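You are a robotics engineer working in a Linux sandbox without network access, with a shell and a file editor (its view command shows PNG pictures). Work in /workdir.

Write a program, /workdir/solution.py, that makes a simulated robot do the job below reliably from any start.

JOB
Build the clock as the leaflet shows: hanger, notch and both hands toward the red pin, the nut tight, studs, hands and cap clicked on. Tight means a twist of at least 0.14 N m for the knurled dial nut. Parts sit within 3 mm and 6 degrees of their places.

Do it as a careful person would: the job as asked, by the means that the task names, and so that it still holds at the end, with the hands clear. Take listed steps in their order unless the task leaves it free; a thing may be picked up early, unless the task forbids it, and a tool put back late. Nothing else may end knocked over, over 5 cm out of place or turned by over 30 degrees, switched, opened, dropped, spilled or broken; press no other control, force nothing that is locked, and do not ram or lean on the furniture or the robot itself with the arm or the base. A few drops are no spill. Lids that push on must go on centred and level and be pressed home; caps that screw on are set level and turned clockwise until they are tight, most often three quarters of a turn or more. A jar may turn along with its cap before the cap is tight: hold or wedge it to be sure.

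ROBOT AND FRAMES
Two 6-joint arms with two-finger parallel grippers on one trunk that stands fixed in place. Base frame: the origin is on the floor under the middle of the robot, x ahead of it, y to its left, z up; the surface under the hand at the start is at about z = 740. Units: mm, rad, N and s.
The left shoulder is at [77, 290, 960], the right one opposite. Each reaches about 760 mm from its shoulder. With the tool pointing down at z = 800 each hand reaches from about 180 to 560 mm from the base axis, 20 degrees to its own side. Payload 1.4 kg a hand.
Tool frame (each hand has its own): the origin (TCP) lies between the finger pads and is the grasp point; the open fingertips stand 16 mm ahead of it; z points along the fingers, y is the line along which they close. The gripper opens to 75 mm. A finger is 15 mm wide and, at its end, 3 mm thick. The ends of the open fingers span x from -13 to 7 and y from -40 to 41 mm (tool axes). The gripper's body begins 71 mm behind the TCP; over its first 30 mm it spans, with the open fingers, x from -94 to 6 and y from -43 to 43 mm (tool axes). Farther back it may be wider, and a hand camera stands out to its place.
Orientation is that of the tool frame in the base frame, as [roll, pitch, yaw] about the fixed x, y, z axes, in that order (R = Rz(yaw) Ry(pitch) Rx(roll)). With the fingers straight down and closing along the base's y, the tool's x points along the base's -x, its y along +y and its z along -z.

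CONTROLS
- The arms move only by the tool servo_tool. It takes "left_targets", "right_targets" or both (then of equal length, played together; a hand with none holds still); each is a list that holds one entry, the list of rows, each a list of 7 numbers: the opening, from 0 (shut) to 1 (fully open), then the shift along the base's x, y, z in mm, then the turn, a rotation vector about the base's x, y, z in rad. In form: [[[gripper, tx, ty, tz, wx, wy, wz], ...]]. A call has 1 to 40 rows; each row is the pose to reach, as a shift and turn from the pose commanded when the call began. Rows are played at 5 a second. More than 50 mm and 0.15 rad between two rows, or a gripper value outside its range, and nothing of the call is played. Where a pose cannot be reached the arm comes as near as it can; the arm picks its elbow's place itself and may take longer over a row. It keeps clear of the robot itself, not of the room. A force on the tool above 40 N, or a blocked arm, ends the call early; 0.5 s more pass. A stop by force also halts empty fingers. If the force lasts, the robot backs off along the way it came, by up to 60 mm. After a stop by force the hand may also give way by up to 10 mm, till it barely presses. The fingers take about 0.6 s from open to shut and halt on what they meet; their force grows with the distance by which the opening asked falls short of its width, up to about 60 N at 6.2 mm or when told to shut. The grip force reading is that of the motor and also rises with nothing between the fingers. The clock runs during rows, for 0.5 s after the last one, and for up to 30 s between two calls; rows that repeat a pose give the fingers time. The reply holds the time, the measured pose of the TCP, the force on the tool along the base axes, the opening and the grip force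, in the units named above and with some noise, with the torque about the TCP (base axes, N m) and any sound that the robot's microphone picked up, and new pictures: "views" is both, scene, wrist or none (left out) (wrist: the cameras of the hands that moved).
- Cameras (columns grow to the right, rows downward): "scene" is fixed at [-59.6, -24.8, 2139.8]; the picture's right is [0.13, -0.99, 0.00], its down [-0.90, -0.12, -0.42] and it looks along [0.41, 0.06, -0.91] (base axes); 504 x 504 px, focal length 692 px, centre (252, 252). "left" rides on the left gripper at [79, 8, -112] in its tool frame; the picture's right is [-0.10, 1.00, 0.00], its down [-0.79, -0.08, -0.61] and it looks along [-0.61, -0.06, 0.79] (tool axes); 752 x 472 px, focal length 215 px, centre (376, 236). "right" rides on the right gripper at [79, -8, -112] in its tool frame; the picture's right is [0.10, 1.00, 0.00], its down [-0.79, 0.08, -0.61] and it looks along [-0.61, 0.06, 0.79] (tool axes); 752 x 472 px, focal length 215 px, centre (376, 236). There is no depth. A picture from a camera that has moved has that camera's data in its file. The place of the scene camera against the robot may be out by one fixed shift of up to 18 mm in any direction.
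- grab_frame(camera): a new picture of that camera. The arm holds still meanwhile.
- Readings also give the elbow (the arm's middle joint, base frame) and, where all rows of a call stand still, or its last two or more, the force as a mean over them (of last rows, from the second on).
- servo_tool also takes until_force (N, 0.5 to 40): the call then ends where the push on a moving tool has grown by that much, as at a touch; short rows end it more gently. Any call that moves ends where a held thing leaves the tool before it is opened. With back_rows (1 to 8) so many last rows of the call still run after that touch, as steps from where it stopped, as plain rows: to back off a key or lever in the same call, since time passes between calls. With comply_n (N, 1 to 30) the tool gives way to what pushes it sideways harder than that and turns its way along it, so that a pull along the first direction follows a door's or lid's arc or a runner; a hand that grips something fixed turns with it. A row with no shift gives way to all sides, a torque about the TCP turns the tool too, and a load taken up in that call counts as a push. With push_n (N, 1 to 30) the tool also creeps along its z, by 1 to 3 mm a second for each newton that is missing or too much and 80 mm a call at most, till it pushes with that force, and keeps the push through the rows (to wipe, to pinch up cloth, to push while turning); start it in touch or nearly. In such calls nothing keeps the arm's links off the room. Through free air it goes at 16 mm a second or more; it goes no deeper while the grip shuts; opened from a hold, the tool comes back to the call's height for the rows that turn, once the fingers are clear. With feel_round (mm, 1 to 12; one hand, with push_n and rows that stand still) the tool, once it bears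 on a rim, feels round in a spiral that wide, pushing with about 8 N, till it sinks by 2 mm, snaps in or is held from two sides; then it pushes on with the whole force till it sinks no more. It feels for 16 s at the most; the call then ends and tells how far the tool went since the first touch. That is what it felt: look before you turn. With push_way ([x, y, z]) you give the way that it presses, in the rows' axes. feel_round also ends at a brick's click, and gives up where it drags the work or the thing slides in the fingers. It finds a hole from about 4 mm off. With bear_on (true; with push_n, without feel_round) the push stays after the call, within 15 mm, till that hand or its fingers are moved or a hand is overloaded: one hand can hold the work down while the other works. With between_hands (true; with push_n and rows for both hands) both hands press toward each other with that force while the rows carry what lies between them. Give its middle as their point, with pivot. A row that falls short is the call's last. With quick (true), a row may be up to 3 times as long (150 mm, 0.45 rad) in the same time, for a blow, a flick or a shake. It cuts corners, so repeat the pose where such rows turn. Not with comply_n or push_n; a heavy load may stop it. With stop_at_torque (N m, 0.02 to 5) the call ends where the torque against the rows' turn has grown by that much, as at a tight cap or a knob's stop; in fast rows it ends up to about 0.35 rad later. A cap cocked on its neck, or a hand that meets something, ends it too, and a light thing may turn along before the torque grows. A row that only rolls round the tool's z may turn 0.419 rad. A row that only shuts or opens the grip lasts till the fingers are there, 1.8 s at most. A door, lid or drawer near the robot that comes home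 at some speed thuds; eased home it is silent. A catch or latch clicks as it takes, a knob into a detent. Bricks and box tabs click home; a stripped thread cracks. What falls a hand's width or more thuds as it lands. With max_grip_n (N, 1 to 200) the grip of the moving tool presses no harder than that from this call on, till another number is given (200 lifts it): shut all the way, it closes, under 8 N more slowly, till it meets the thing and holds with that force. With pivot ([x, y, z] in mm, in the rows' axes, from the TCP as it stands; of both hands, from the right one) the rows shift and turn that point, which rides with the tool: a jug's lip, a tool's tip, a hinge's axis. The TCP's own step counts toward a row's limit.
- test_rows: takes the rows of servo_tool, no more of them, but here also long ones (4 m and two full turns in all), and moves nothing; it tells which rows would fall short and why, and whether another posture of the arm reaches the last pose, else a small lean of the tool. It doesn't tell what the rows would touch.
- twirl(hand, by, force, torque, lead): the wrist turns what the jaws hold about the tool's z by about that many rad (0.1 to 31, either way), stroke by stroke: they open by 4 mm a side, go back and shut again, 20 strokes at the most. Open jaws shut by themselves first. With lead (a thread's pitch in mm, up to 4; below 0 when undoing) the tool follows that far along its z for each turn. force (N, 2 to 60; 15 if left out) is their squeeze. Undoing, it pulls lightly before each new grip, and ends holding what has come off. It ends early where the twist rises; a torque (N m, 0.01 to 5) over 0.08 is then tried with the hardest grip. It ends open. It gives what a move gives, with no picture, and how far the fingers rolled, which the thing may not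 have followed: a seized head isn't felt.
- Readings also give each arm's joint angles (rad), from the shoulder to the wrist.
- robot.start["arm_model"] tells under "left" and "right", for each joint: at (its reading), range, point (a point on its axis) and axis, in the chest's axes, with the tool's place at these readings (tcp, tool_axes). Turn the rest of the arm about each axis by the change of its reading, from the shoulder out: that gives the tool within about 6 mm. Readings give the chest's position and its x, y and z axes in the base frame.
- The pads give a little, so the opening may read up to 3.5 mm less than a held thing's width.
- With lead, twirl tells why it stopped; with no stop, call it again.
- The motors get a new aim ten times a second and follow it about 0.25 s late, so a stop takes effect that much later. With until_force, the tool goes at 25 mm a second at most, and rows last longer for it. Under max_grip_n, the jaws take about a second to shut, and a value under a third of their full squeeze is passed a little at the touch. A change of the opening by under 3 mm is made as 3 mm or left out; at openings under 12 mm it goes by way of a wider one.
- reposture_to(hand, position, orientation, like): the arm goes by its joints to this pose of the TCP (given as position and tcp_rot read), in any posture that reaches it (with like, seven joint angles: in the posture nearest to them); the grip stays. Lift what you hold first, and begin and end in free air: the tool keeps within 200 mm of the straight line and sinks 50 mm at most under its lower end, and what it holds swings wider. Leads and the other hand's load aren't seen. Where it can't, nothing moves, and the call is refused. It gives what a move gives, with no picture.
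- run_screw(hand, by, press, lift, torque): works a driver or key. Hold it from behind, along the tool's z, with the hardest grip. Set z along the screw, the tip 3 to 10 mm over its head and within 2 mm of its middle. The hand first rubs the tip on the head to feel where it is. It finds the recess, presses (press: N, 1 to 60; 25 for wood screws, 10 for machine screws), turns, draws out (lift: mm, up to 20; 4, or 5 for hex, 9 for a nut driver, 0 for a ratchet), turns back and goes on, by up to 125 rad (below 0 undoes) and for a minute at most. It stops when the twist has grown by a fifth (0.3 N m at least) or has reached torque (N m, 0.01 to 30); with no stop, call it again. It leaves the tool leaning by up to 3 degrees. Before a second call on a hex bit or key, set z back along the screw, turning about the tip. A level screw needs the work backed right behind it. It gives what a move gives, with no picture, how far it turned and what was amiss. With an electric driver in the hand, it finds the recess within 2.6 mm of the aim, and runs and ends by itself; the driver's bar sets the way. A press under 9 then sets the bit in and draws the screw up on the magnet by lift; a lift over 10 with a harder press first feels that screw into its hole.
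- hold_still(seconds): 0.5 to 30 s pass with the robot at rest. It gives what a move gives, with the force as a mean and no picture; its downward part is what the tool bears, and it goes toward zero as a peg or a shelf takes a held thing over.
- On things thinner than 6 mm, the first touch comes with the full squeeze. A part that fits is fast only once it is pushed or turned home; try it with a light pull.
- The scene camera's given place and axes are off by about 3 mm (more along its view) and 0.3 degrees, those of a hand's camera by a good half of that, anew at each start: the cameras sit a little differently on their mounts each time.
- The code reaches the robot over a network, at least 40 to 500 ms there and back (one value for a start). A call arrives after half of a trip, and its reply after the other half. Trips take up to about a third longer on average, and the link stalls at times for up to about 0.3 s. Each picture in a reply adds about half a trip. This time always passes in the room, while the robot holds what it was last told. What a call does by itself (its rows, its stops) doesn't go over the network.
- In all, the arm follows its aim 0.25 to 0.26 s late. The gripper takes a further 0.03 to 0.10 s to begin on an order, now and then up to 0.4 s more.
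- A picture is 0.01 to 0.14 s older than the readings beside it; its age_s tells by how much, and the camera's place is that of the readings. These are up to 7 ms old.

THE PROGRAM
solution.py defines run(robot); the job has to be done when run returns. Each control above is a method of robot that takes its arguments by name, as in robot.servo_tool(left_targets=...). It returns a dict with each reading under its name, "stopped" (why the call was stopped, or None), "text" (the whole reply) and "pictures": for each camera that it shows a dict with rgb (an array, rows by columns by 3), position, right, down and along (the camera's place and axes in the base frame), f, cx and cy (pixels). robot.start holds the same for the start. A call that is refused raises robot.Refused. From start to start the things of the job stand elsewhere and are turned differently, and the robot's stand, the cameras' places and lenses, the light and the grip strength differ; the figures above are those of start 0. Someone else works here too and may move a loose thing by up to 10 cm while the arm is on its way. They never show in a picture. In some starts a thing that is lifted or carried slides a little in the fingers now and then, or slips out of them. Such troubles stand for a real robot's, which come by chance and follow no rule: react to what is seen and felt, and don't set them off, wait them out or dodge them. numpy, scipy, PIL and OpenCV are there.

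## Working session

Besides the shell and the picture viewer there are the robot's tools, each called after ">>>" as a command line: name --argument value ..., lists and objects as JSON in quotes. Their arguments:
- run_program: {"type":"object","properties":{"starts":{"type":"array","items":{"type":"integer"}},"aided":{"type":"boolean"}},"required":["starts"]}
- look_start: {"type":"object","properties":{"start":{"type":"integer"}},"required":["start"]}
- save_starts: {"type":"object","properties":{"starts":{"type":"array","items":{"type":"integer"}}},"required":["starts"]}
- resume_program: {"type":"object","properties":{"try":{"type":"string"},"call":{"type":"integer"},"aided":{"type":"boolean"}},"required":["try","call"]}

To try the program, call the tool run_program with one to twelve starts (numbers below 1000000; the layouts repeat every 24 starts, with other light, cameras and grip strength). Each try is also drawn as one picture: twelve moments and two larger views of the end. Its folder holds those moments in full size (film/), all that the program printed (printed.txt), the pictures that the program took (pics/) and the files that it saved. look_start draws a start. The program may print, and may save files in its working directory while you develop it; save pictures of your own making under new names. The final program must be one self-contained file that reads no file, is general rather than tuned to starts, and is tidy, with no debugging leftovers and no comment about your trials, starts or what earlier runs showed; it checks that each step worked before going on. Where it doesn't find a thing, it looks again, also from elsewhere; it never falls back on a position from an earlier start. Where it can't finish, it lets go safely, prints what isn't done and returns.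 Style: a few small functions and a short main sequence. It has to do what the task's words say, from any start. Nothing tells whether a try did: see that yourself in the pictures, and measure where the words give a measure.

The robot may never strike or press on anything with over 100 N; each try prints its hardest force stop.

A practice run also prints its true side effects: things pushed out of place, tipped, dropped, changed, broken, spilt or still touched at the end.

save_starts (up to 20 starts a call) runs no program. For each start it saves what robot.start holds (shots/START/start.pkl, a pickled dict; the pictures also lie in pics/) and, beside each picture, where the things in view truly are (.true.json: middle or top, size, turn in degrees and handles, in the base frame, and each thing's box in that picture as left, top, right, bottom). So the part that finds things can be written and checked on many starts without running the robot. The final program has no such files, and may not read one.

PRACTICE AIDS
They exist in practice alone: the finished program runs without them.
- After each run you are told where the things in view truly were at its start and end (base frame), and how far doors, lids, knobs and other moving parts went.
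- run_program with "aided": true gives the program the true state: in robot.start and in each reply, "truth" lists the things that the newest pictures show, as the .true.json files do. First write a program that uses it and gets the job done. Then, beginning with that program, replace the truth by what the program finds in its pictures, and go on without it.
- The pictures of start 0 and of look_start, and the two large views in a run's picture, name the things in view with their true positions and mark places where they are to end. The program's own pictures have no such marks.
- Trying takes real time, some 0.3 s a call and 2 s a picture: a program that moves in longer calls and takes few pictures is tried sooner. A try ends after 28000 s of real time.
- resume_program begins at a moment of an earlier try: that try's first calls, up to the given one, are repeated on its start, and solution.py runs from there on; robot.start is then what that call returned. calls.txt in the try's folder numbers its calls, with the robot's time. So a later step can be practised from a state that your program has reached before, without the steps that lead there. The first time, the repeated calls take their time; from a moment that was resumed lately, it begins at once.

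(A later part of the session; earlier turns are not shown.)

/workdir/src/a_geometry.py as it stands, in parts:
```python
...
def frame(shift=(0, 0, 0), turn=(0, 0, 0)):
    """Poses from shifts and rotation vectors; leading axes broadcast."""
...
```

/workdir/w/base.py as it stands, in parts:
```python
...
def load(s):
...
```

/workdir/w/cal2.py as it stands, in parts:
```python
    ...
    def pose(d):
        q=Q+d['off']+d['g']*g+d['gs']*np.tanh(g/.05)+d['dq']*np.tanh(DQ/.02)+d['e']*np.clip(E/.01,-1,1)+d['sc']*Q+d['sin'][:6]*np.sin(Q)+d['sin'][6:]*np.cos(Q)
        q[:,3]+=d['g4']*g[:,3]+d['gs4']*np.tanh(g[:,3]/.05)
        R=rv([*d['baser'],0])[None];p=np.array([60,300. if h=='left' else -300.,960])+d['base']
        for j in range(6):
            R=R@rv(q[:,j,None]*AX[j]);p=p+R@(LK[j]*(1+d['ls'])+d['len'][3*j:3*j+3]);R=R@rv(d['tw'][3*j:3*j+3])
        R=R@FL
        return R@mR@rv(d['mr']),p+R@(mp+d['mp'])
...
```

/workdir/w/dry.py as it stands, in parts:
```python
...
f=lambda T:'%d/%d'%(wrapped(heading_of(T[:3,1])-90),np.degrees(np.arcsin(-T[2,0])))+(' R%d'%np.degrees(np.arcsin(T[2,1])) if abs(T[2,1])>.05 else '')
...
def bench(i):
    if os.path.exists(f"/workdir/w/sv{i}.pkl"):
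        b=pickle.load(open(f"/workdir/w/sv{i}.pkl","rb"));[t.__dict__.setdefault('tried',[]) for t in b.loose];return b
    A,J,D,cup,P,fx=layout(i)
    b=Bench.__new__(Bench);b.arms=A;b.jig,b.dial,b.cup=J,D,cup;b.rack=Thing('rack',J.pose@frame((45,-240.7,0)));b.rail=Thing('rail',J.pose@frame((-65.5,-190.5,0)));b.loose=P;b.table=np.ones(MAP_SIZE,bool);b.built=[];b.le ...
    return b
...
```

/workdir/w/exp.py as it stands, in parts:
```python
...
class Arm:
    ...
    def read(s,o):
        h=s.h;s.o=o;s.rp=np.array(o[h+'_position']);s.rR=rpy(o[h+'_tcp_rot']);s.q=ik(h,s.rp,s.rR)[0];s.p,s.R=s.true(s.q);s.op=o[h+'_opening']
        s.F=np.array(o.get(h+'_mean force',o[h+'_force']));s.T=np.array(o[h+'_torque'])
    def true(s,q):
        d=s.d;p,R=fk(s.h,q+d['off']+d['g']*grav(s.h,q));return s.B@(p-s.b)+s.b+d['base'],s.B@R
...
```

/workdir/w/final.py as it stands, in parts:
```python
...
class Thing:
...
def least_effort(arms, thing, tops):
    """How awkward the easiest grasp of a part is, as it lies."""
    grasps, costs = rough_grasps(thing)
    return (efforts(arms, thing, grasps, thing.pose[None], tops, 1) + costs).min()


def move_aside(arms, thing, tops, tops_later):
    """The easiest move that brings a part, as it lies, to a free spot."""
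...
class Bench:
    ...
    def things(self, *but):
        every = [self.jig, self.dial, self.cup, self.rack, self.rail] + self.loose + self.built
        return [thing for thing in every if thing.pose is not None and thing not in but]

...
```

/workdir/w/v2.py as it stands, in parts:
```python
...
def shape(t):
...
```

View /workdir/w/a.png

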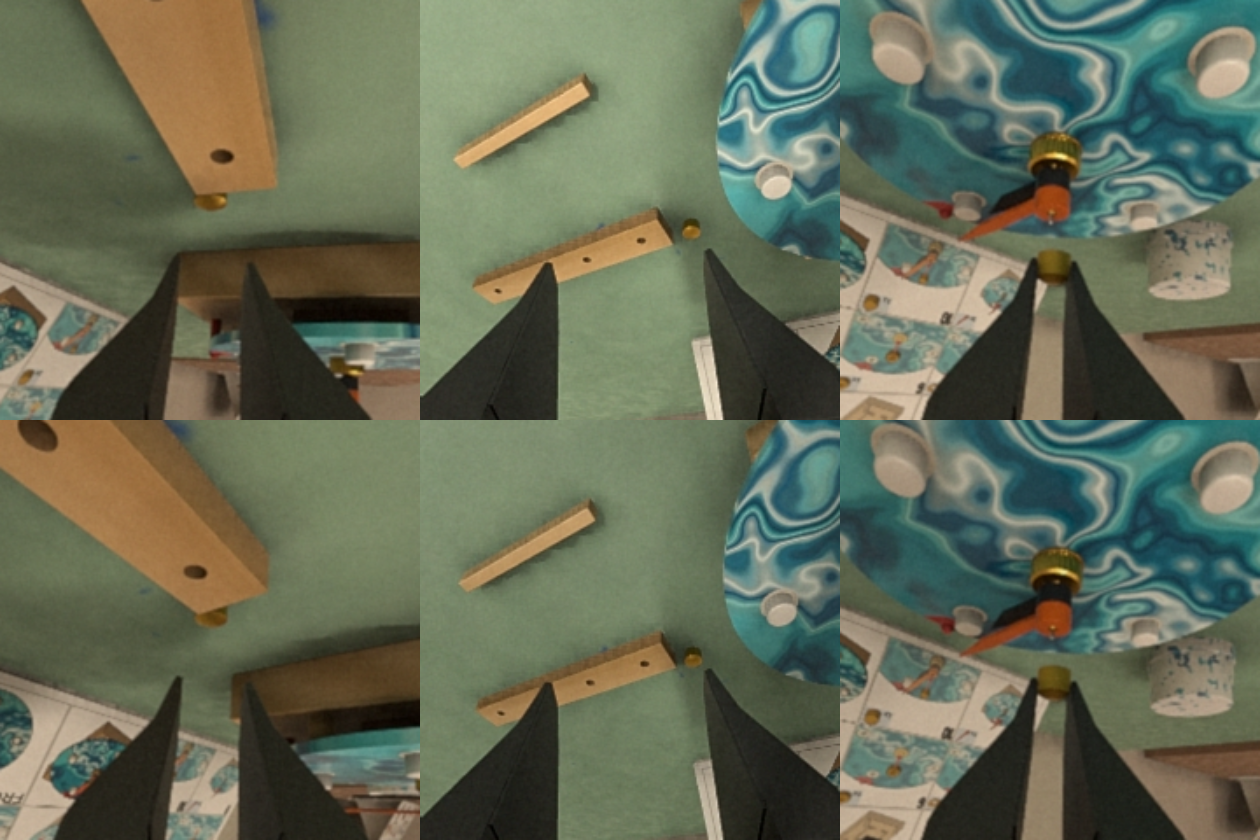

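>>> run_program --starts '[28]'

```text
start 28: the program ran to its end; ended at 1179 s after 408 calls; force stops 0; side effects: none; picture: runs/096_start28/film.png
truly, at the start (base frame, mm): clock movement middle [382.0, 310.0, 769.0], turned 104.0 degrees; poured dial middle [575.0, 335.0, 795.0], turned -125.0 degrees; rubber washer middle [502.0, -37.0, 741.0], turned -145.0 degrees; brass washer middle [322.0, -77.0, 741.0], turned -164.0 degrees; knurled dial nut middle [272.0, -45.0, 744.0], turned 158.0 degrees; hour stud middle [656.0, 144.0, 747.0], turned -102.0 degrees; hour stud middle [372.0, 174.0, 747.0], turned 173.0 degrees; hour stud middle [403.0, 59.0, 747.0], turned -85.0 degrees; short hour hand middle [395.0, 209.0, 744.0], turned 81.0 degrees; long minute hand middle [382.0, 562.0, 744.0], turned -18.0 degrees
truly, at the end (base frame, mm): clock movement middle [531.0, 99.0, 799.0], turned -91.0 degrees; poured dial middle [519.0, 100.0, 792.0], turned -91.0 degrees; brass washer middle [519.0, 100.0, 796.0], turned -162.0 degrees; knurled dial nut middle [520.0, 99.0, 801.0], turned 165.0 degrees; hour stud middle [585.0, 99.0, 797.0], turned -112.0 degrees; hour stud middle [520.0, 166.0, 797.0], turned -179.0 degrees; hour stud middle [518.0, 34.0, 797.0], turned 65.0 degrees; hour stud middle [453.0, 101.0, 797.0], turned -106.0 degrees; short hour hand middle [539.0, 99.0, 812.0], turned -91.0 degrees; long minute hand middle [552.0, 100.0, 820.0], turned -89.0 degrees; centre cap middle [520.0, 99.0, 830.0], turned -147.0 degrees
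The clock is built.
```

>>> run_program --starts '[33]'

```text
start 33: the program ran to its end; ended at 1499 s after 508 calls; force stops 0; side effects: none; picture: runs/097_start33/film.png
truly, at the start (base frame, mm): clock movement middle [332.0, 143.0, 769.0], turned 178.0 degrees; poured dial middle [625.0, 235.0, 795.0], turned -125.0 degrees; rubber washer middle [542.0, -152.0, 741.0], turned -174.0 degrees; brass washer middle [403.0, -139.0, 741.0], turned 160.0 degrees; knurled dial nut middle [432.0, -229.0, 744.0], turned -174.0 degrees; hour stud middle [558.0, -406.0, 747.0], turned -37.0 degrees; hour stud middle [350.0, -98.0, 747.0], turned 12.0 degrees; hour stud middle [541.0, -318.0, 747.0], turned -81.0 degrees; hour stud middle [417.0, -24.0, 747.0], turned 118.0 degrees; short hour hand middle [519.0, 421.0, 744.0], turned 110.0 degrees; long minute hand middle [498.0, 210.0, 744.0], turned 98.0 degrees; centre cap middle [594.0, -138.0, 745.0], turned 132.0 degrees
truly, at the end (base frame, mm): poured dial middle [569.0, 1.0, 792.0], turned -90.0 degrees; brass washer middle [569.0, 1.0, 796.0], turned 155.0 degrees; knurled dial nut middle [570.0, 0.0, 801.0], turned 166.0 degrees; hour stud middle [569.0, -65.0, 797.0], turned 13.0 degrees; hour stud middle [635.0, 1.0, 797.0], turned 40.0 degrees; hour stud middle [503.0, 1.0, 797.0], turned -61.0 degrees; hour stud middle [569.0, 67.0, 797.0], turned 128.0 degrees; short hour hand middle [589.0, -1.0, 812.0], turned -92.0 degrees; long minute hand middle [602.0, -1.0, 820.0], turned -92.0 degrees; centre cap middle [570.0, 0.0, 830.0], turned -130.0 degrees
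the stud doesn't click
The clock is built.
```

>>> run_program --starts '[34]'

```text
start 34: the program ran to its end; ended at 2927 s after 834 calls; force stops 0; side effects: none; picture: runs/098_start34/film.png
truly, at the start (base frame, mm): clock movement middle [352.0, 184.0, 769.0], turned 108.0 degrees; poured dial middle [575.0, 335.0, 795.0], turned -125.0 degrees; rubber washer middle [320.0, 51.0, 741.0], turned 178.0 degrees; brass washer middle [470.0, -145.0, 741.0], turned 168.0 degrees; knurled dial nut middle [611.0, -115.0, 744.0], turned -21.0 degrees; hour stud middle [538.0, -78.0, 747.0], turned -140.0 degrees; hour stud middle [533.0, -246.0, 747.0], turned 66.0 degrees; hour stud middle [367.0, 74.0, 747.0], turned 62.0 degrees; short hour hand middle [357.0, 471.0, 744.0], turned -87.0 degrees; long minute hand middle [585.0, 465.0, 744.0], turned -71.0 degrees; centre cap middle [376.0, 12.0, 745.0], turned 37.0 degrees
truly, at the end (base frame, mm): poured dial middle [519.0, 99.0, 792.0], turned -90.0 degrees; knurled dial nut middle [520.0, 100.0, 801.0], turned -21.0 degrees; hour stud middle [586.0, 99.0, 797.0], turned -160.0 degrees; hour stud middle [454.0, 100.0, 797.0], turned 86.0 degrees; hour stud middle [520.0, 165.0, 797.0], turned 82.0 degrees; short hour hand middle [357.0, 471.0, 744.0], turned -87.0 degrees; long minute hand middle [585.0, 465.0, 744.0], turned -71.0 degrees; centre cap middle [376.0, 12.0, 745.0], turned 37.0 degrees
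the stud can't be found
the stud can't be found
the stud can't be found
the stud can't be found
the stud can't be found
the stud can't be found
Not done: stud 4, the hour hand, the minute hand, the cap
```

View /workdir/runs/098_start34/film.png

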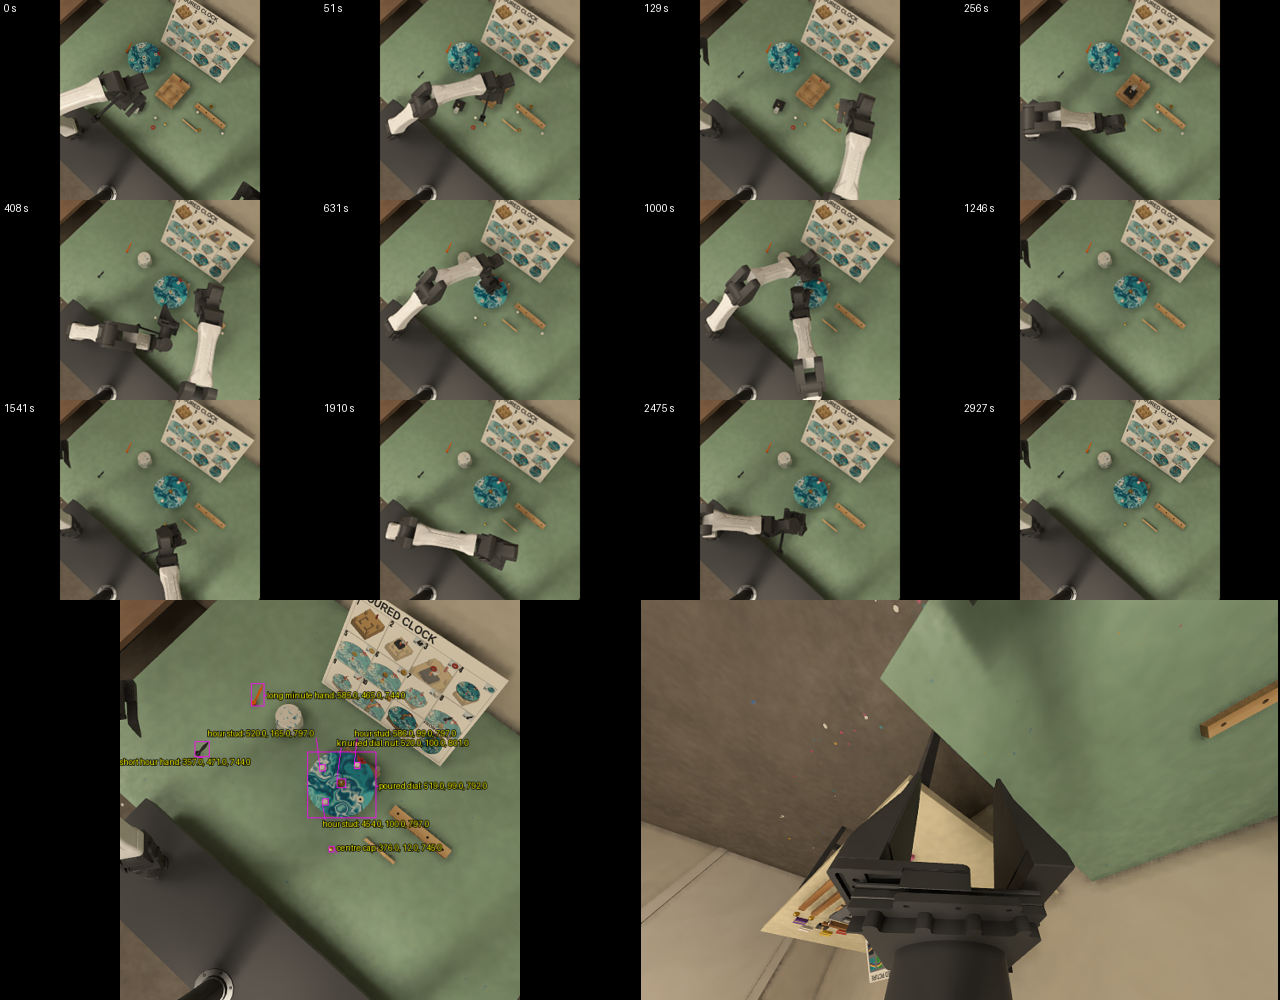

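```bash
cd /workdir; ls runs/098_start34/pics/*.png | xargs -n1 basename | tr '\n' ' '; ls shots | tr '\n' ' '; ls w/sv*.pkl | tr '\n' ' '; cat w/p1.py | head -40
```

```text
000_left.png 000_right.png 000_scene.png 006_left.png 009_left.png 011_left.png 014_left.png 017_left.png 020_left.png 023_left.png 026_left.png 030_left.png 033_left.png 036_left.png 040_left.png 044_left.png 048_left.png 050_left.png 054_right.png 057_right.png 059_right.png 062_right.png 065_right.png 067_right.png 070_right.png 073_right.png 077_right.png 079_right.png 082_right.png 084_right.png 088_right.png 091_right.png 094_right.png 098_left.png 108_left.png 118_left.png 122_left.png 132_left.png 148_left.png 153_right.png 156_left.png 164_right.png 168_right.png 188_right.png 193_left.png 202_left.png 212_left.png 216_right.png 225_right.png 238_right.png 243_left.png 245_left.png 328_left.png 335_left.png 349_left.png 356_left.png 370_right.png 377_right.png 391_left.png 393_left.png 396_right.png 398_right.png 400_right.png 404_left.png 407_left.png 409_left.png 411_left.png 413_left.png 415_left.png 418_left.png 421_right.png 423_right.png 426_left.png 429_right.png 433_left.png 435_left.png 438_left.png 442_right.png 444_right.png 448_left.png 451_right.png 453_right.png 456_left.png 459_right.png 462_right.png 465_right.png 468_right.png 470_right.png 472_right.png 474_right.png 476_right.png 479_left.png 481_left.png 483_left.png 487_left.png 490_right.png 492_right.png 494_right.png 497_left.png 499_left.png 501_left.png 503_left.png 505_left.png 508_right.png 512_right.png 516_left.png 519_right.png 522_left.png 524_left.png 527_left.png 532_right.png 534_right.png 537_left.png 540_right.png 542_right.png 545_left.png 548_right.png 551_right.png 554_right.png 556_right.png 558_right.png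 560_right.png 562_right.png 564_right.png 567_left.png 569_left.png 572_right.png 574_right.png 576_right.png 580_left.png 583_left.png 585_left.png 587_left.png 589_left.png 591_left.png 593_left.png 596_right.png 598_right.png 602_left.png 605_right.png 609_left.png 611_left.png 614_left.png 617_right.png 620_right.png 623_left.png 626_right.png 628_right.png 632_left.png 635_right.png 637_right.png 640_right.png 643_right.png 645_right.png 647_right.png 649_right.png 651_right.png 654_left.png 656_left.png 658_left.png 661_left.png 665_right.png 667_right.png 669_right.png 672_left.png 674_left.png 676_left.png 678_left.png 680_left.png 683_right.png 685_right.png 688_left.png 691_right.png 695_left.png 697_left.png 700_left.png 704_right.png 706_right.png 709_left.png 712_right.png 714_right.png 717_left.png 721_right.png 723_right.png 726_right.png 728_right.png 730_right.png 732_right.png 734_right.png 736_right.png 739_left.png 741_left.png 743_left.png 747_right.png 749_right.png 751_right.png 755_left.png 757_left.png 759_left.png 761_left.png 763_left.png 765_left.png 768_right.png 770_right.png 774_left.png 777_right.png 780_left.png 782_left.png 786_left.png 789_right.png 791_right.png 794_left.png 797_right.png 799_right.png 802_left.png 805_right.png 807_right.png 809_right.png 811_right.png 813_right.png 816_right.png 818_right.png 820_right.png 823_left.png 825_left.png 828_right.png 830_right.png 832_right.png 835_left.png 838_left.png 840_left.png 842_left.png 844_left.png 846_left.png 848_left.png 851_right.png 853_right.png 856_left.png 860_right.png 863_left.png 866_left.png 868_left.png 871_right.png 873_right.png 876_left.png 879_right.png 881_right.png 884_left.png 887_right.png 889_right.png 892_right.png 895_right.png 897_right.png 899_right.png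 901_right.png 903_right.png 0 1 10 1012 1019 11 12 13 14 15 16 17 18 19 2 20 21 22 23 24 3 4 44 45 5 6 7 8 9 w/sv11.pkl w/sv12.pkl w/sv18.pkl w/sv2.pkl w/sv20.pkl w/sv21.pkl w/sv22.pkl w/sv23.pkl w/sv3.pkl w/sv7.pkl w/sv8.pkl exec(open('/workdir/w/base.py').read())
def layout(i):
    s=pickle.load(open(f'/workdir/shots/{i}/start.pkl','rb'));T={}
    for c in ['scene','left','right']:
        for t in json.load(open(f'/workdir/shots/{i}/pics/000_{c}.true.json'))['things']:T[(t['name'],tuple(t['centre']))]=t
    class Rb:start=s
    A=[Arm(Rb,h) for h in('left','right')];P=[]
    for t in T.values():
        n=[k for k in ['movement','rubber washer','brass washer','stud','hour hand','minute hand','nut','cap','dial'] if k in t['name']][0]
        p=frame([*t['centre'][:2],max(740,t['foot_top_z'][0])])@about(Z,t['yaw']+90)@frame((-11 if 'move' in n else -19.5 if 'hour h' in n else -32.5 if 'minute' in n else 0,0,0))
        th=Thing(n,p)
        if n=='stud' and t['tilt']:th.pose=p@resting(th,50 if t['tilt']<60 else 90 if t['tilt']<100 else 180)
        P.append(th)
    D=[t for t in P if t.name=='dial'][0];P.remove(D);c=place(D.pose)
    J=Thing('jig',frame((c[0]-55,c[1]-235,740)));cup=Thing('cup',frame((c[0],c[1],740)))
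    fx=np.full(MAP_SIZE,TABLE-4,np.float32);fx[CELLS[...,0]>J.pose[0,3]+208]=1200
    fx=np.maximum(fx,relief([Thing('rack',J.pose@frame((45,-240.7,0))),Thing('rail',J.pose@frame((-65.5,-190.5,0)))]))
    return A,J,D,cup,P,fx
SEAT={'movement':30,'rubber washer':50,'brass washer':59,'nut':57,'stud':50,'hour hand':68,'minute hand':76,'cap':84.5}
if __name__=='__main__':
  for i in map(int,sys.argv[1:]) if sys.argv[1:] else range(24):
    A,J,D,cup,P,fx=layout(i);out=[];t0=time.time();D2=Thing('dial',raised(J.pose,49));holes=list(STUD_HOLES)
    for n in SEAT:
      for t in [t for t in P if t.name==n]:
        dial=D if n in('movement','rubber washer') else D2
        tops=np.maximum(fx,relief([TRUNK,J,cup,dial]+[u for u in P if u is not t]));txt='';p0=t.pose[:2,3].astype(int)
        G=raised(J.pose,SEAT[n])[None]
        if n=='stud':G=np.concatenate([G@frame(h) for h in holes])
        if n[-4:]!='hand' and n!='movement':G=(G[:,None]@TURNS).reshape(-1,4,4)
        for k in range(4):
            m=next_move(A,t,G,tops)
            if not m:
                m=move_aside(A,t,tops,tops);txt+='ROUGH '
            if not m:
                tops2=np.maximum(fx,relief([TRUNK,J,cup,D]+[u for u in P if u is not t and u.pose[2,3]<760]))
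                m=move_aside(A,t,tops2,tops);txt+='EARLY '
            if not m:txt+='FAIL';t.pose=G[0];break
            a,g,to,done,c=m
            T0,T1=t.pose@g,to@g;f=lambda T:'%d/%d'%(wrapped(heading_of(T[:3,1])-90),np.degrees(np.arcsin(-T[2,0])))+(' R%d'%np.degrees(np.arcsin(T[2,1])) if abs(T[2,1])>.05 else '')
            txt+=f'{a.name[0]}{c:.0f}:{f(T0)}>{f(T1)} ';t.pose=to
```

```bash
cd /workdir/runs/098_start34; python3 -c "
import cv2,numpy as np,glob
ns=['014_left','017_left','020_left','026_left','067_right','079_right','082_right','088_right']
ims=[cv2.imread('pics/%s.png'%n)[:330] for n in ns]
cv2.imwrite('/workdir/w/a.png',np.vstack([np.hstack(ims[k:k+2]) for k in range(0,8,2)]))
a=[cv2.imread(f) for f in ['film/02_129s.png','film/11_2927s.png']];print(a[0].shape)
cv2.imwrite('/workdir/w/b.png',np.hstack([cv2.resize(i[i.shape[0]//8:i.shape[0]*6//8,i.shape[1]//4:i.shape[1]*7//8],(750,750),interpolation=cv2.INTER_CUBIC) for i in a]))"
```

```text
(400, 640, 3)
```

View /workdir/w/a.png

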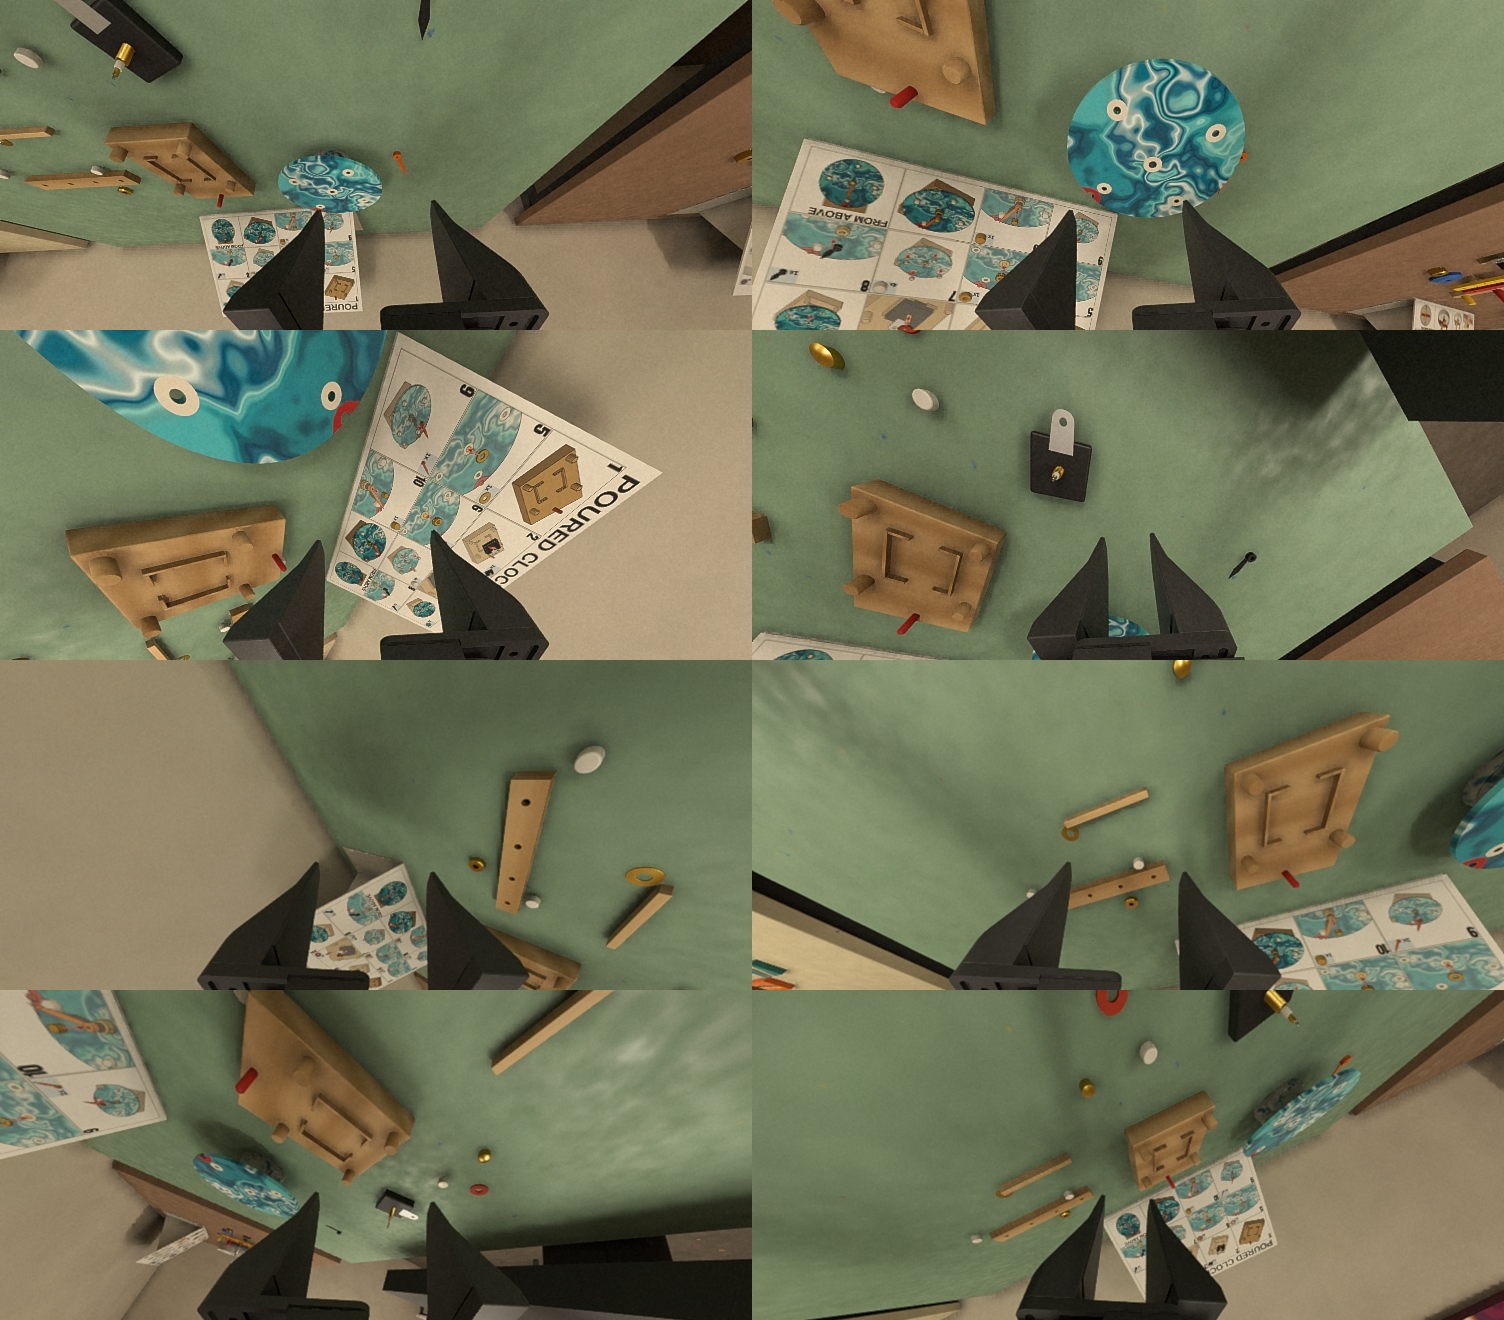

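View /workdir/w/b.png

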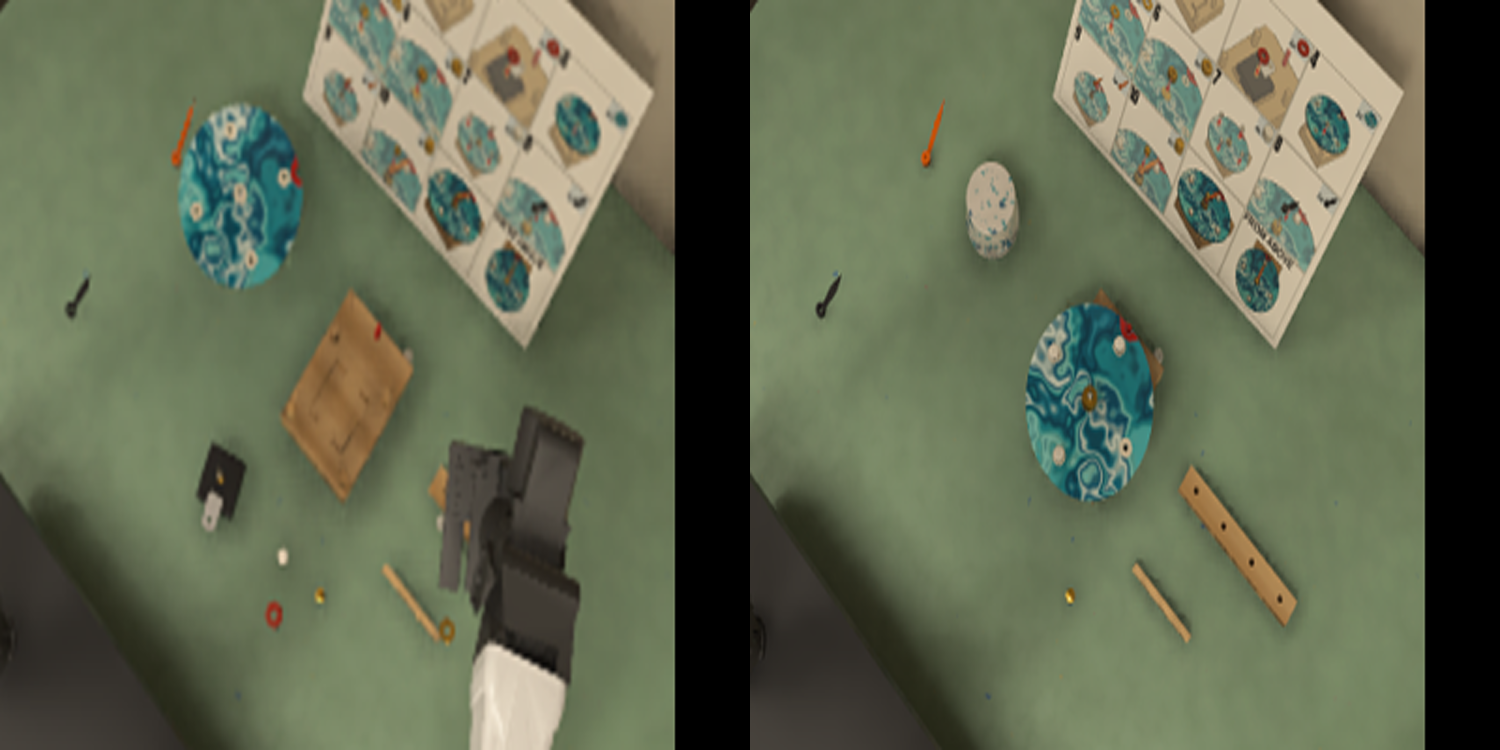

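```bash
cd /workdir; cat w/base.py; cat > w/q1.py <<'E'
exec(open('/workdir/w/dry.py').read().split("if __name__=='__main__':\n  for i in map(int,sys.argv[1:]) if sys.argv[1:] else range(24):\n    b=bench")[0])
for xy in [(628,50),(630,55),(632,55),(635,55),(638,55),(630,65),(634,65),(640,65)]:
    b=bench(10);t=Thing('stud',frame((*xy,740)));b.loose.append(t)
    tops=b.tops(b.things(t));e=least_effort(b.arms,t,tops)
    m=move_aside(b.arms,t,tops,tops) if e<np.inf else None
    print(xy,e,m and (m[0].name,f(t.pose@m[1])),flush=True)
E
timeout 100 python3 w/q1.py; python3 -c "
import cv2,numpy as np,json
a=cv2.imread('runs/098_start34/pics/017_left.png')[40:160,60:200];b=cv2.imread('runs/098_start34/pics/082_right.png')[0:120,180:320]
s=cv2.imread('shots/14/pics/000_scene.png');s2=cv2.imread('runs/098_start34/pics/000_scene.png')
cv2.imwrite('w/a.png',np.vstack([np.hstack([cv2.resize(i,(700,600),interpolation=cv2.INTER_CUBIC) for i in (a,b)]),np.hstack([cv2.resize(i,(700,700),interpolation=cv2.INTER_CUBIC) for i in (s,s2)])]))
for c in ['scene','left','right']:print([(t['name'],t['centre']) for t in json.load(open(f'shots/14/pics/000_{c}.true.json'))['things']])
"
```

```text
import os;os.environ['OPENBLAS_NUM_THREADS']='1';os.environ['OMP_NUM_THREADS']='1'
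import sys,pickle,json,glob,time
for f in sorted(glob.glob('/workdir/src/*.py')):exec(compile(open(f).read(),f,'exec'))
np.set_printoptions(precision=2,suppress=True,linewidth=200)
SURVEYS={int(p.split('start')[1].split('/')[0]):p for p in sorted(glob.glob('/workdir/runs/04[23]_*/survey.pkl'))}
def raw(s):
    st,L=pickle.load(open(SURVEYS[s],'rb'))
    for l in L:l['rgb']=cv2.imdecode(l['pic']['rgb'],1)
    T={(t['name'],tuple(t['centre'])):t for o in [st]+L for t in o['truth']}
    return st,L,list(T.values())
def load(s):
    st,L,T=raw(s)
    class Rb:start=st
    A={h:Arm(Rb,h) for h in('left','right')};W=[]
    for h,a in A.items():
        View(a,{**st['pictures'][h],'rgb':cv2.imread(SURVEYS[s].replace('survey.pkl',f'pics/000_{h}.png'))[...,::-1].copy()})
    for l in L:
        a=A[l['h']];a.q,a.slack,a.opening=l['q'],l['slack'],l['op'];W.append(View(a,{**l['pic'],'rgb':l['rgb']}))
    return list(A.values()),W,T
PAL=np.full((1024,3),(90,60,90),'u1')
for k_,c_ in dict(table=(60,140,60),teal=(0,160,200),wood=(160,110,60),grey=(170,170,170),white=(255,255,255),black=(0,0,0),brass=(220,200,0),orange=(255,120,0),red=(255,0,0)).items():PAL[np.arange(1024)&LABEL[k_]>0]=c_
PAL[LABEL['grey']|LABEL['black']]=70;PAL[1]=(200,0,200)
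def draw(v,things,box_=None,sc=3,lab=False,reach=2):
    im=PAL[v.labels] if lab else v.rgb
    x0,y0,x1,y1=box_ or (0,0,752,472);im=cv2.copyMakeBorder(im,200,200,200,200,0)[y0+200:y1+200,x0+200:x1+200]
    im=cv2.resize(im,None,fx=sc,fy=sc,interpolation=cv2.INTER_NEAREST if lab else cv2.INTER_CUBIC)
    P=lambda p:tuple((((p-(x0,y0)+.5)*sc-.5)*8).clip(-1e5,1e5).astype(int).tolist())
    for t in things:
        for _,c in t.pieces:
            px=v.project(carry(t.pose,c));cv2.polylines(im,[np.array([P(p) for p in px[hull_of(px)]])],True,(255,0,255),1,cv2.LINE_AA,3)
        if reach:
          for p in edges(v,t,reach)[2]:
            if not np.isnan(p[0]):cv2.circle(im,P(p),12,(255,255,0),-1,cv2.LINE_AA,3)
    return im
def sheet(ims,cols,name='w/a.png'):
    h=max(i.shape[0] for i in ims);w=max(i.shape[1] for i in ims);M=np.zeros((h*-(-len(ims)//cols),w*cols,3),'u1')
    for k,i in enumerate(ims):M[k//cols*h:,k%cols*w:][:i.shape[0],:i.shape[1]]=i
    cv2.imwrite('/workdir/'+name,M[...,::-1])
def crop(v,t,n=160,**k):
    p=v.project(t.corners());c=(p.min(0)+p.max(0))/2;r=int(min(np.ptp(p,axis=0).max()/2+6,150));c=np.clip(c,(0,0),(751,471)).astype(int)
    return draw(v,[t],(c[0]-r,c[1]-r,c[0]+r,c[1]+r),n/2/r,**k)
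def rough(s):
    A,W,T=load(s)
    for a in A:calibrate_mount(a,[v for v in W if v.arm is a])
    for v in W:v.blank_gripper()
    calibrate_roughly(A,W);return A,W,T
def calibrated(s):
    A,W,T=load(s);C,TH,G=pickle.load(open(f'/workdir/w/cal_{s}.pkl','rb'))
    for a,c in zip(A,C):a.mount,a.errors=c
    for v in W:v.blank_gripper()
    return A,W,T,[Thing(n,p) for n,p in TH if p is not None],G
(628, 50) inf None
(630, 55) inf None
(632, 55) inf None
(635, 55) inf None
(638, 55) inf None
(630, 65) inf None
(634, 65) inf None
(640, 65) inf None
[('clock movement', [338.0, 260.0, 769.0]), ('poured dial', [575.0, 285.0, 795.0]), ('rubber washer', [404.0, -25.0, 741.0]), ('brass washer', [358.0, -59.0, 741.0]), ('knurled dial nut', [638.0, -219.0, 744.0]), ('hour stud', [405.0, -68.0, 747.0]), ('hour stud', [631.0, -278.0, 747.0]), ('hour stud', [341.0, -113.0, 747.0]), ('short hour hand', [474.0, 511.0, 744.0]), ('long minute hand', [315.0, 335.0, 744.0]), ('centre cap', [526.0, -100.0, 745.0])]
[('clock movement', [338.0, 260.0, 769.0]), ('poured dial', [575.0, 285.0, 795.0]), ('rubber washer', [404.0, -25.0, 741.0]), ('brass washer', [358.0, -59.0, 741.0]), ('knurled dial nut', [638.0, -219.0, 744.0]), ('hour stud', [405.0, -68.0, 747.0]), ('hour stud', [631.0, -278.0, 747.0]), ('hour stud', [341.0, -113.0, 747.0]), ('short hour hand', [474.0, 511.0, 744.0]), ('long minute hand', [315.0, 335.0, 744.0]), ('centre cap', [526.0, -100.0, 745.0])]
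[('clock movement', [338.0, 260.0, 769.0]), ('poured dial', [575.0, 285.0, 795.0]), ('rubber washer', [404.0, -25.0, 741.0]), ('brass washer', [358.0, -59.0, 741.0]), ('knurled dial nut', [638.0, -219.0, 744.0]), ('hour stud', [405.0, -68.0, 747.0]), ('hour stud', [631.0, -278.0, 747.0]), ('hour stud', [341.0, -113.0, 747.0]), ('short hour hand', [474.0, 511.0, 744.0]), ('long minute hand', [315.0, 335.0, 744.0]), ('centre cap', [526.0, -100.0, 745.0])]
```

View /workdir/w/a.png

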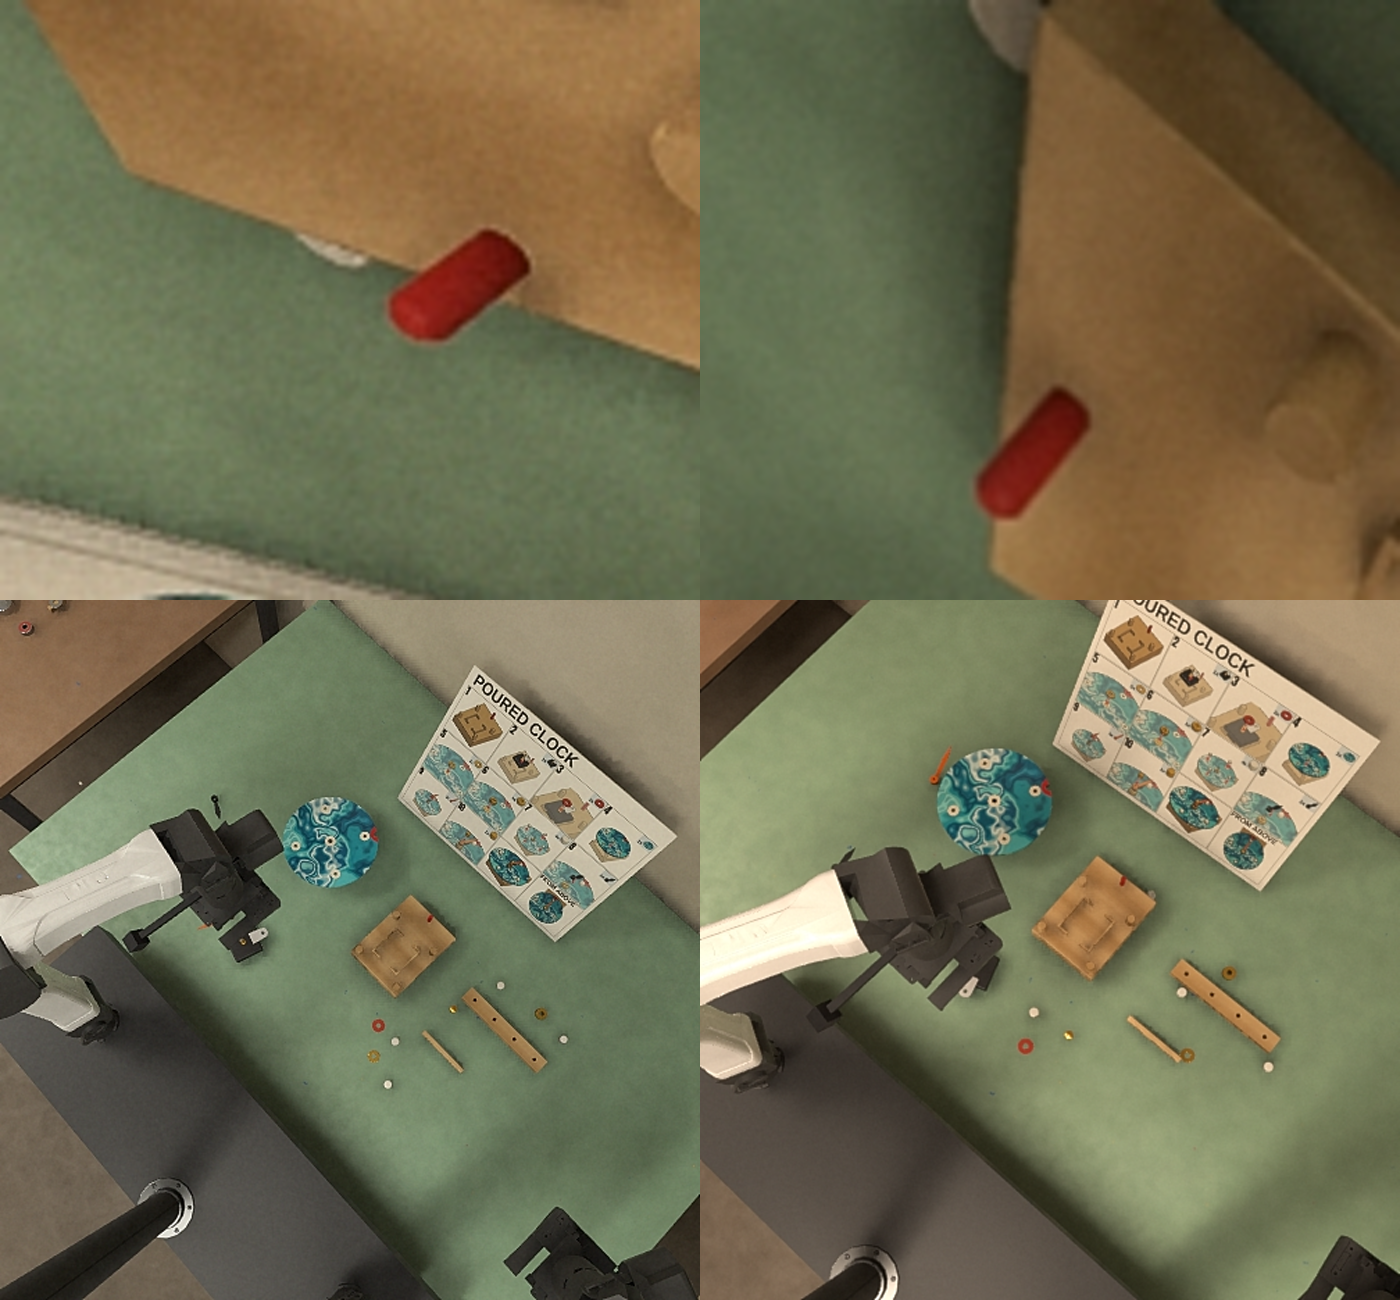

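>>> run_program --starts '[38]'

```text
start 38: the program ran to its end; ended at 1233 s after 429 calls; force stops 0; side effects: none; picture: runs/099_start38/film.png
truly, at the start (base frame, mm): clock movement middle [338.0, 260.0, 769.0], turned -107.0 degrees; poured dial middle [575.0, 285.0, 795.0], turned -125.0 degrees; rubber washer middle [404.0, -25.0, 741.0], turned -169.0 degrees; brass washer middle [358.0, -59.0, 741.0], turned 149.0 degrees; knurled dial nut middle [638.0, -219.0, 744.0], turned 126.0 degrees; hour stud middle [405.0, -68.0, 747.0], turned -164.0 degrees; hour stud middle [631.0, -278.0, 747.0], turned -173.0 degrees; hour stud middle [341.0, -113.0, 747.0], turned -153.0 degrees; hour stud middle [620.0, -130.0, 747.0], turned -117.0 degrees; short hour hand middle [474.0, 511.0, 744.0], turned 151.0 degrees; long minute hand middle [315.0, 335.0, 744.0], turned 68.0 degrees; centre cap middle [526.0, -100.0, 745.0], turned 176.0 degrees
truly, at the end (base frame, mm): poured dial middle [519.0, 49.0, 792.0], turned -90.0 degrees; brass washer middle [519.0, 49.0, 796.0], turned 173.0 degrees; knurled dial nut middle [520.0, 50.0, 801.0], turned 118.0 degrees; hour stud middle [519.0, 115.0, 797.0], turned -147.0 degrees; hour stud middle [520.0, -17.0, 797.0], turned -142.0 degrees; hour stud middle [585.0, 50.0, 797.0], turned -124.0 degrees; hour stud middle [453.0, 49.0, 797.0], turned -107.0 degrees; short hour hand middle [539.0, 50.0, 812.0], turned -91.0 degrees; long minute hand middle [552.0, 50.0, 820.0], turned -90.0 degrees; centre cap middle [520.0, 50.0, 830.0], turned 137.0 degrees
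The clock is built.
```

>>> run_program --starts '[40]'

```text
start 40: the program ran to its end; ended at 1635 s after 513 calls; force stops 0; side effects: none; picture: runs/100_start40/film.png
truly, at the start (base frame, mm): clock movement middle [369.0, 248.0, 769.0], turned 149.0 degrees; poured dial middle [575.0, 285.0, 795.0], turned -125.0 degrees; rubber washer middle [422.0, -108.0, 741.0], turned -177.0 degrees; brass washer middle [424.0, -52.0, 741.0], turned -160.0 degrees; knurled dial nut middle [355.0, -86.0, 744.0], turned 39.0 degrees; hour stud middle [400.0, -168.0, 747.0], turned 168.0 degrees; hour stud middle [482.0, -345.0, 747.0], turned 82.0 degrees; hour stud middle [604.0, -321.0, 747.0], turned -158.0 degrees; hour stud middle [667.0, -101.0, 747.0], turned 132.0 degrees; short hour hand middle [438.0, 170.0, 744.0], turned -6.0 degrees; long minute hand middle [466.0, 465.0, 744.0], turned -6.0 degrees; centre cap middle [351.0, -191.0, 745.0], turned -110.0 degrees
truly, at the end (base frame, mm): poured dial middle [519.0, 49.0, 792.0], turned -90.0 degrees; brass washer middle [519.0, 49.0, 796.0], turned -165.0 degrees; knurled dial nut middle [520.0, 49.0, 801.0], turned 23.0 degrees; hour stud middle [585.0, 49.0, 797.0], turned -171.0 degrees; hour stud middle [520.0, -17.0, 797.0], turned 123.0 degrees; hour stud middle [453.0, 48.0, 797.0], turned -127.0 degrees; hour stud middle [519.0, 115.0, 797.0], turned -147.0 degrees; short hour hand middle [539.0, 50.0, 812.0], turned -88.0 degrees; long minute hand middle [552.0, 49.0, 820.0], turned -90.0 degrees; centre cap middle [520.0, 49.0, 830.0], turned -80.0 degrees
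the stud doesn't click
the stud doesn't click
The clock is built.
```

>>> run_program --starts '[41]'

```text
start 41: the program ran to its end; ended at 1231 s after 456 calls; force stops 0; side effects: none; picture: runs/101_start41/film.png
truly, at the start (base frame, mm): clock movement middle [361.0, 345.0, 769.0], turned 90.0 degrees; poured dial middle [575.0, 335.0, 795.0], turned -125.0 degrees; rubber washer middle [336.0, 36.0, 741.0], turned 163.0 degrees; brass washer middle [412.0, -97.0, 741.0], turned 180.0 degrees; knurled dial nut middle [341.0, -50.0, 744.0], turned 104.0 degrees; hour stud middle [390.0, 35.0, 747.0], turned -157.0 degrees; hour stud middle [533.0, -74.0, 747.0], turned 0.0 degrees; hour stud middle [611.0, -84.0, 747.0], turned 157.0 degrees; hour stud middle [642.0, -117.0, 747.0], turned 5.0 degrees; short hour hand middle [462.0, 328.0, 744.0], turned 93.0 degrees; long minute hand middle [228.0, 320.0, 744.0], turned 151.0 degrees; centre cap middle [668.0, 118.0, 745.0], turned 7.0 degrees
truly, at the end (base frame, mm): poured dial middle [519.0, 101.0, 792.0], turned -90.0 degrees; brass washer middle [520.0, 101.0, 796.0], turned -141.0 degrees; knurled dial nut middle [520.0, 100.0, 801.0], turned 95.0 degrees; hour stud middle [520.0, 167.0, 797.0], turned -127.0 degrees; hour stud middle [585.0, 101.0, 797.0], turned -20.0 degrees; hour stud middle [453.0, 101.0, 797.0], turned 166.0 degrees; hour stud middle [519.0, 35.0, 797.0], turned 14.0 degrees; short hour hand middle [539.0, 100.0, 812.0], turned -91.0 degrees; long minute hand middle [552.0, 100.0, 820.0], turned -90.0 degrees; centre cap middle [520.0, 100.0, 830.0], turned -12.0 degrees
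the left arm stopped: stopped in row 3 (left hand): the held thing left the tool; the commanded pose is now the measured one
the left arm stopped: out of reach
The clock is built.
```

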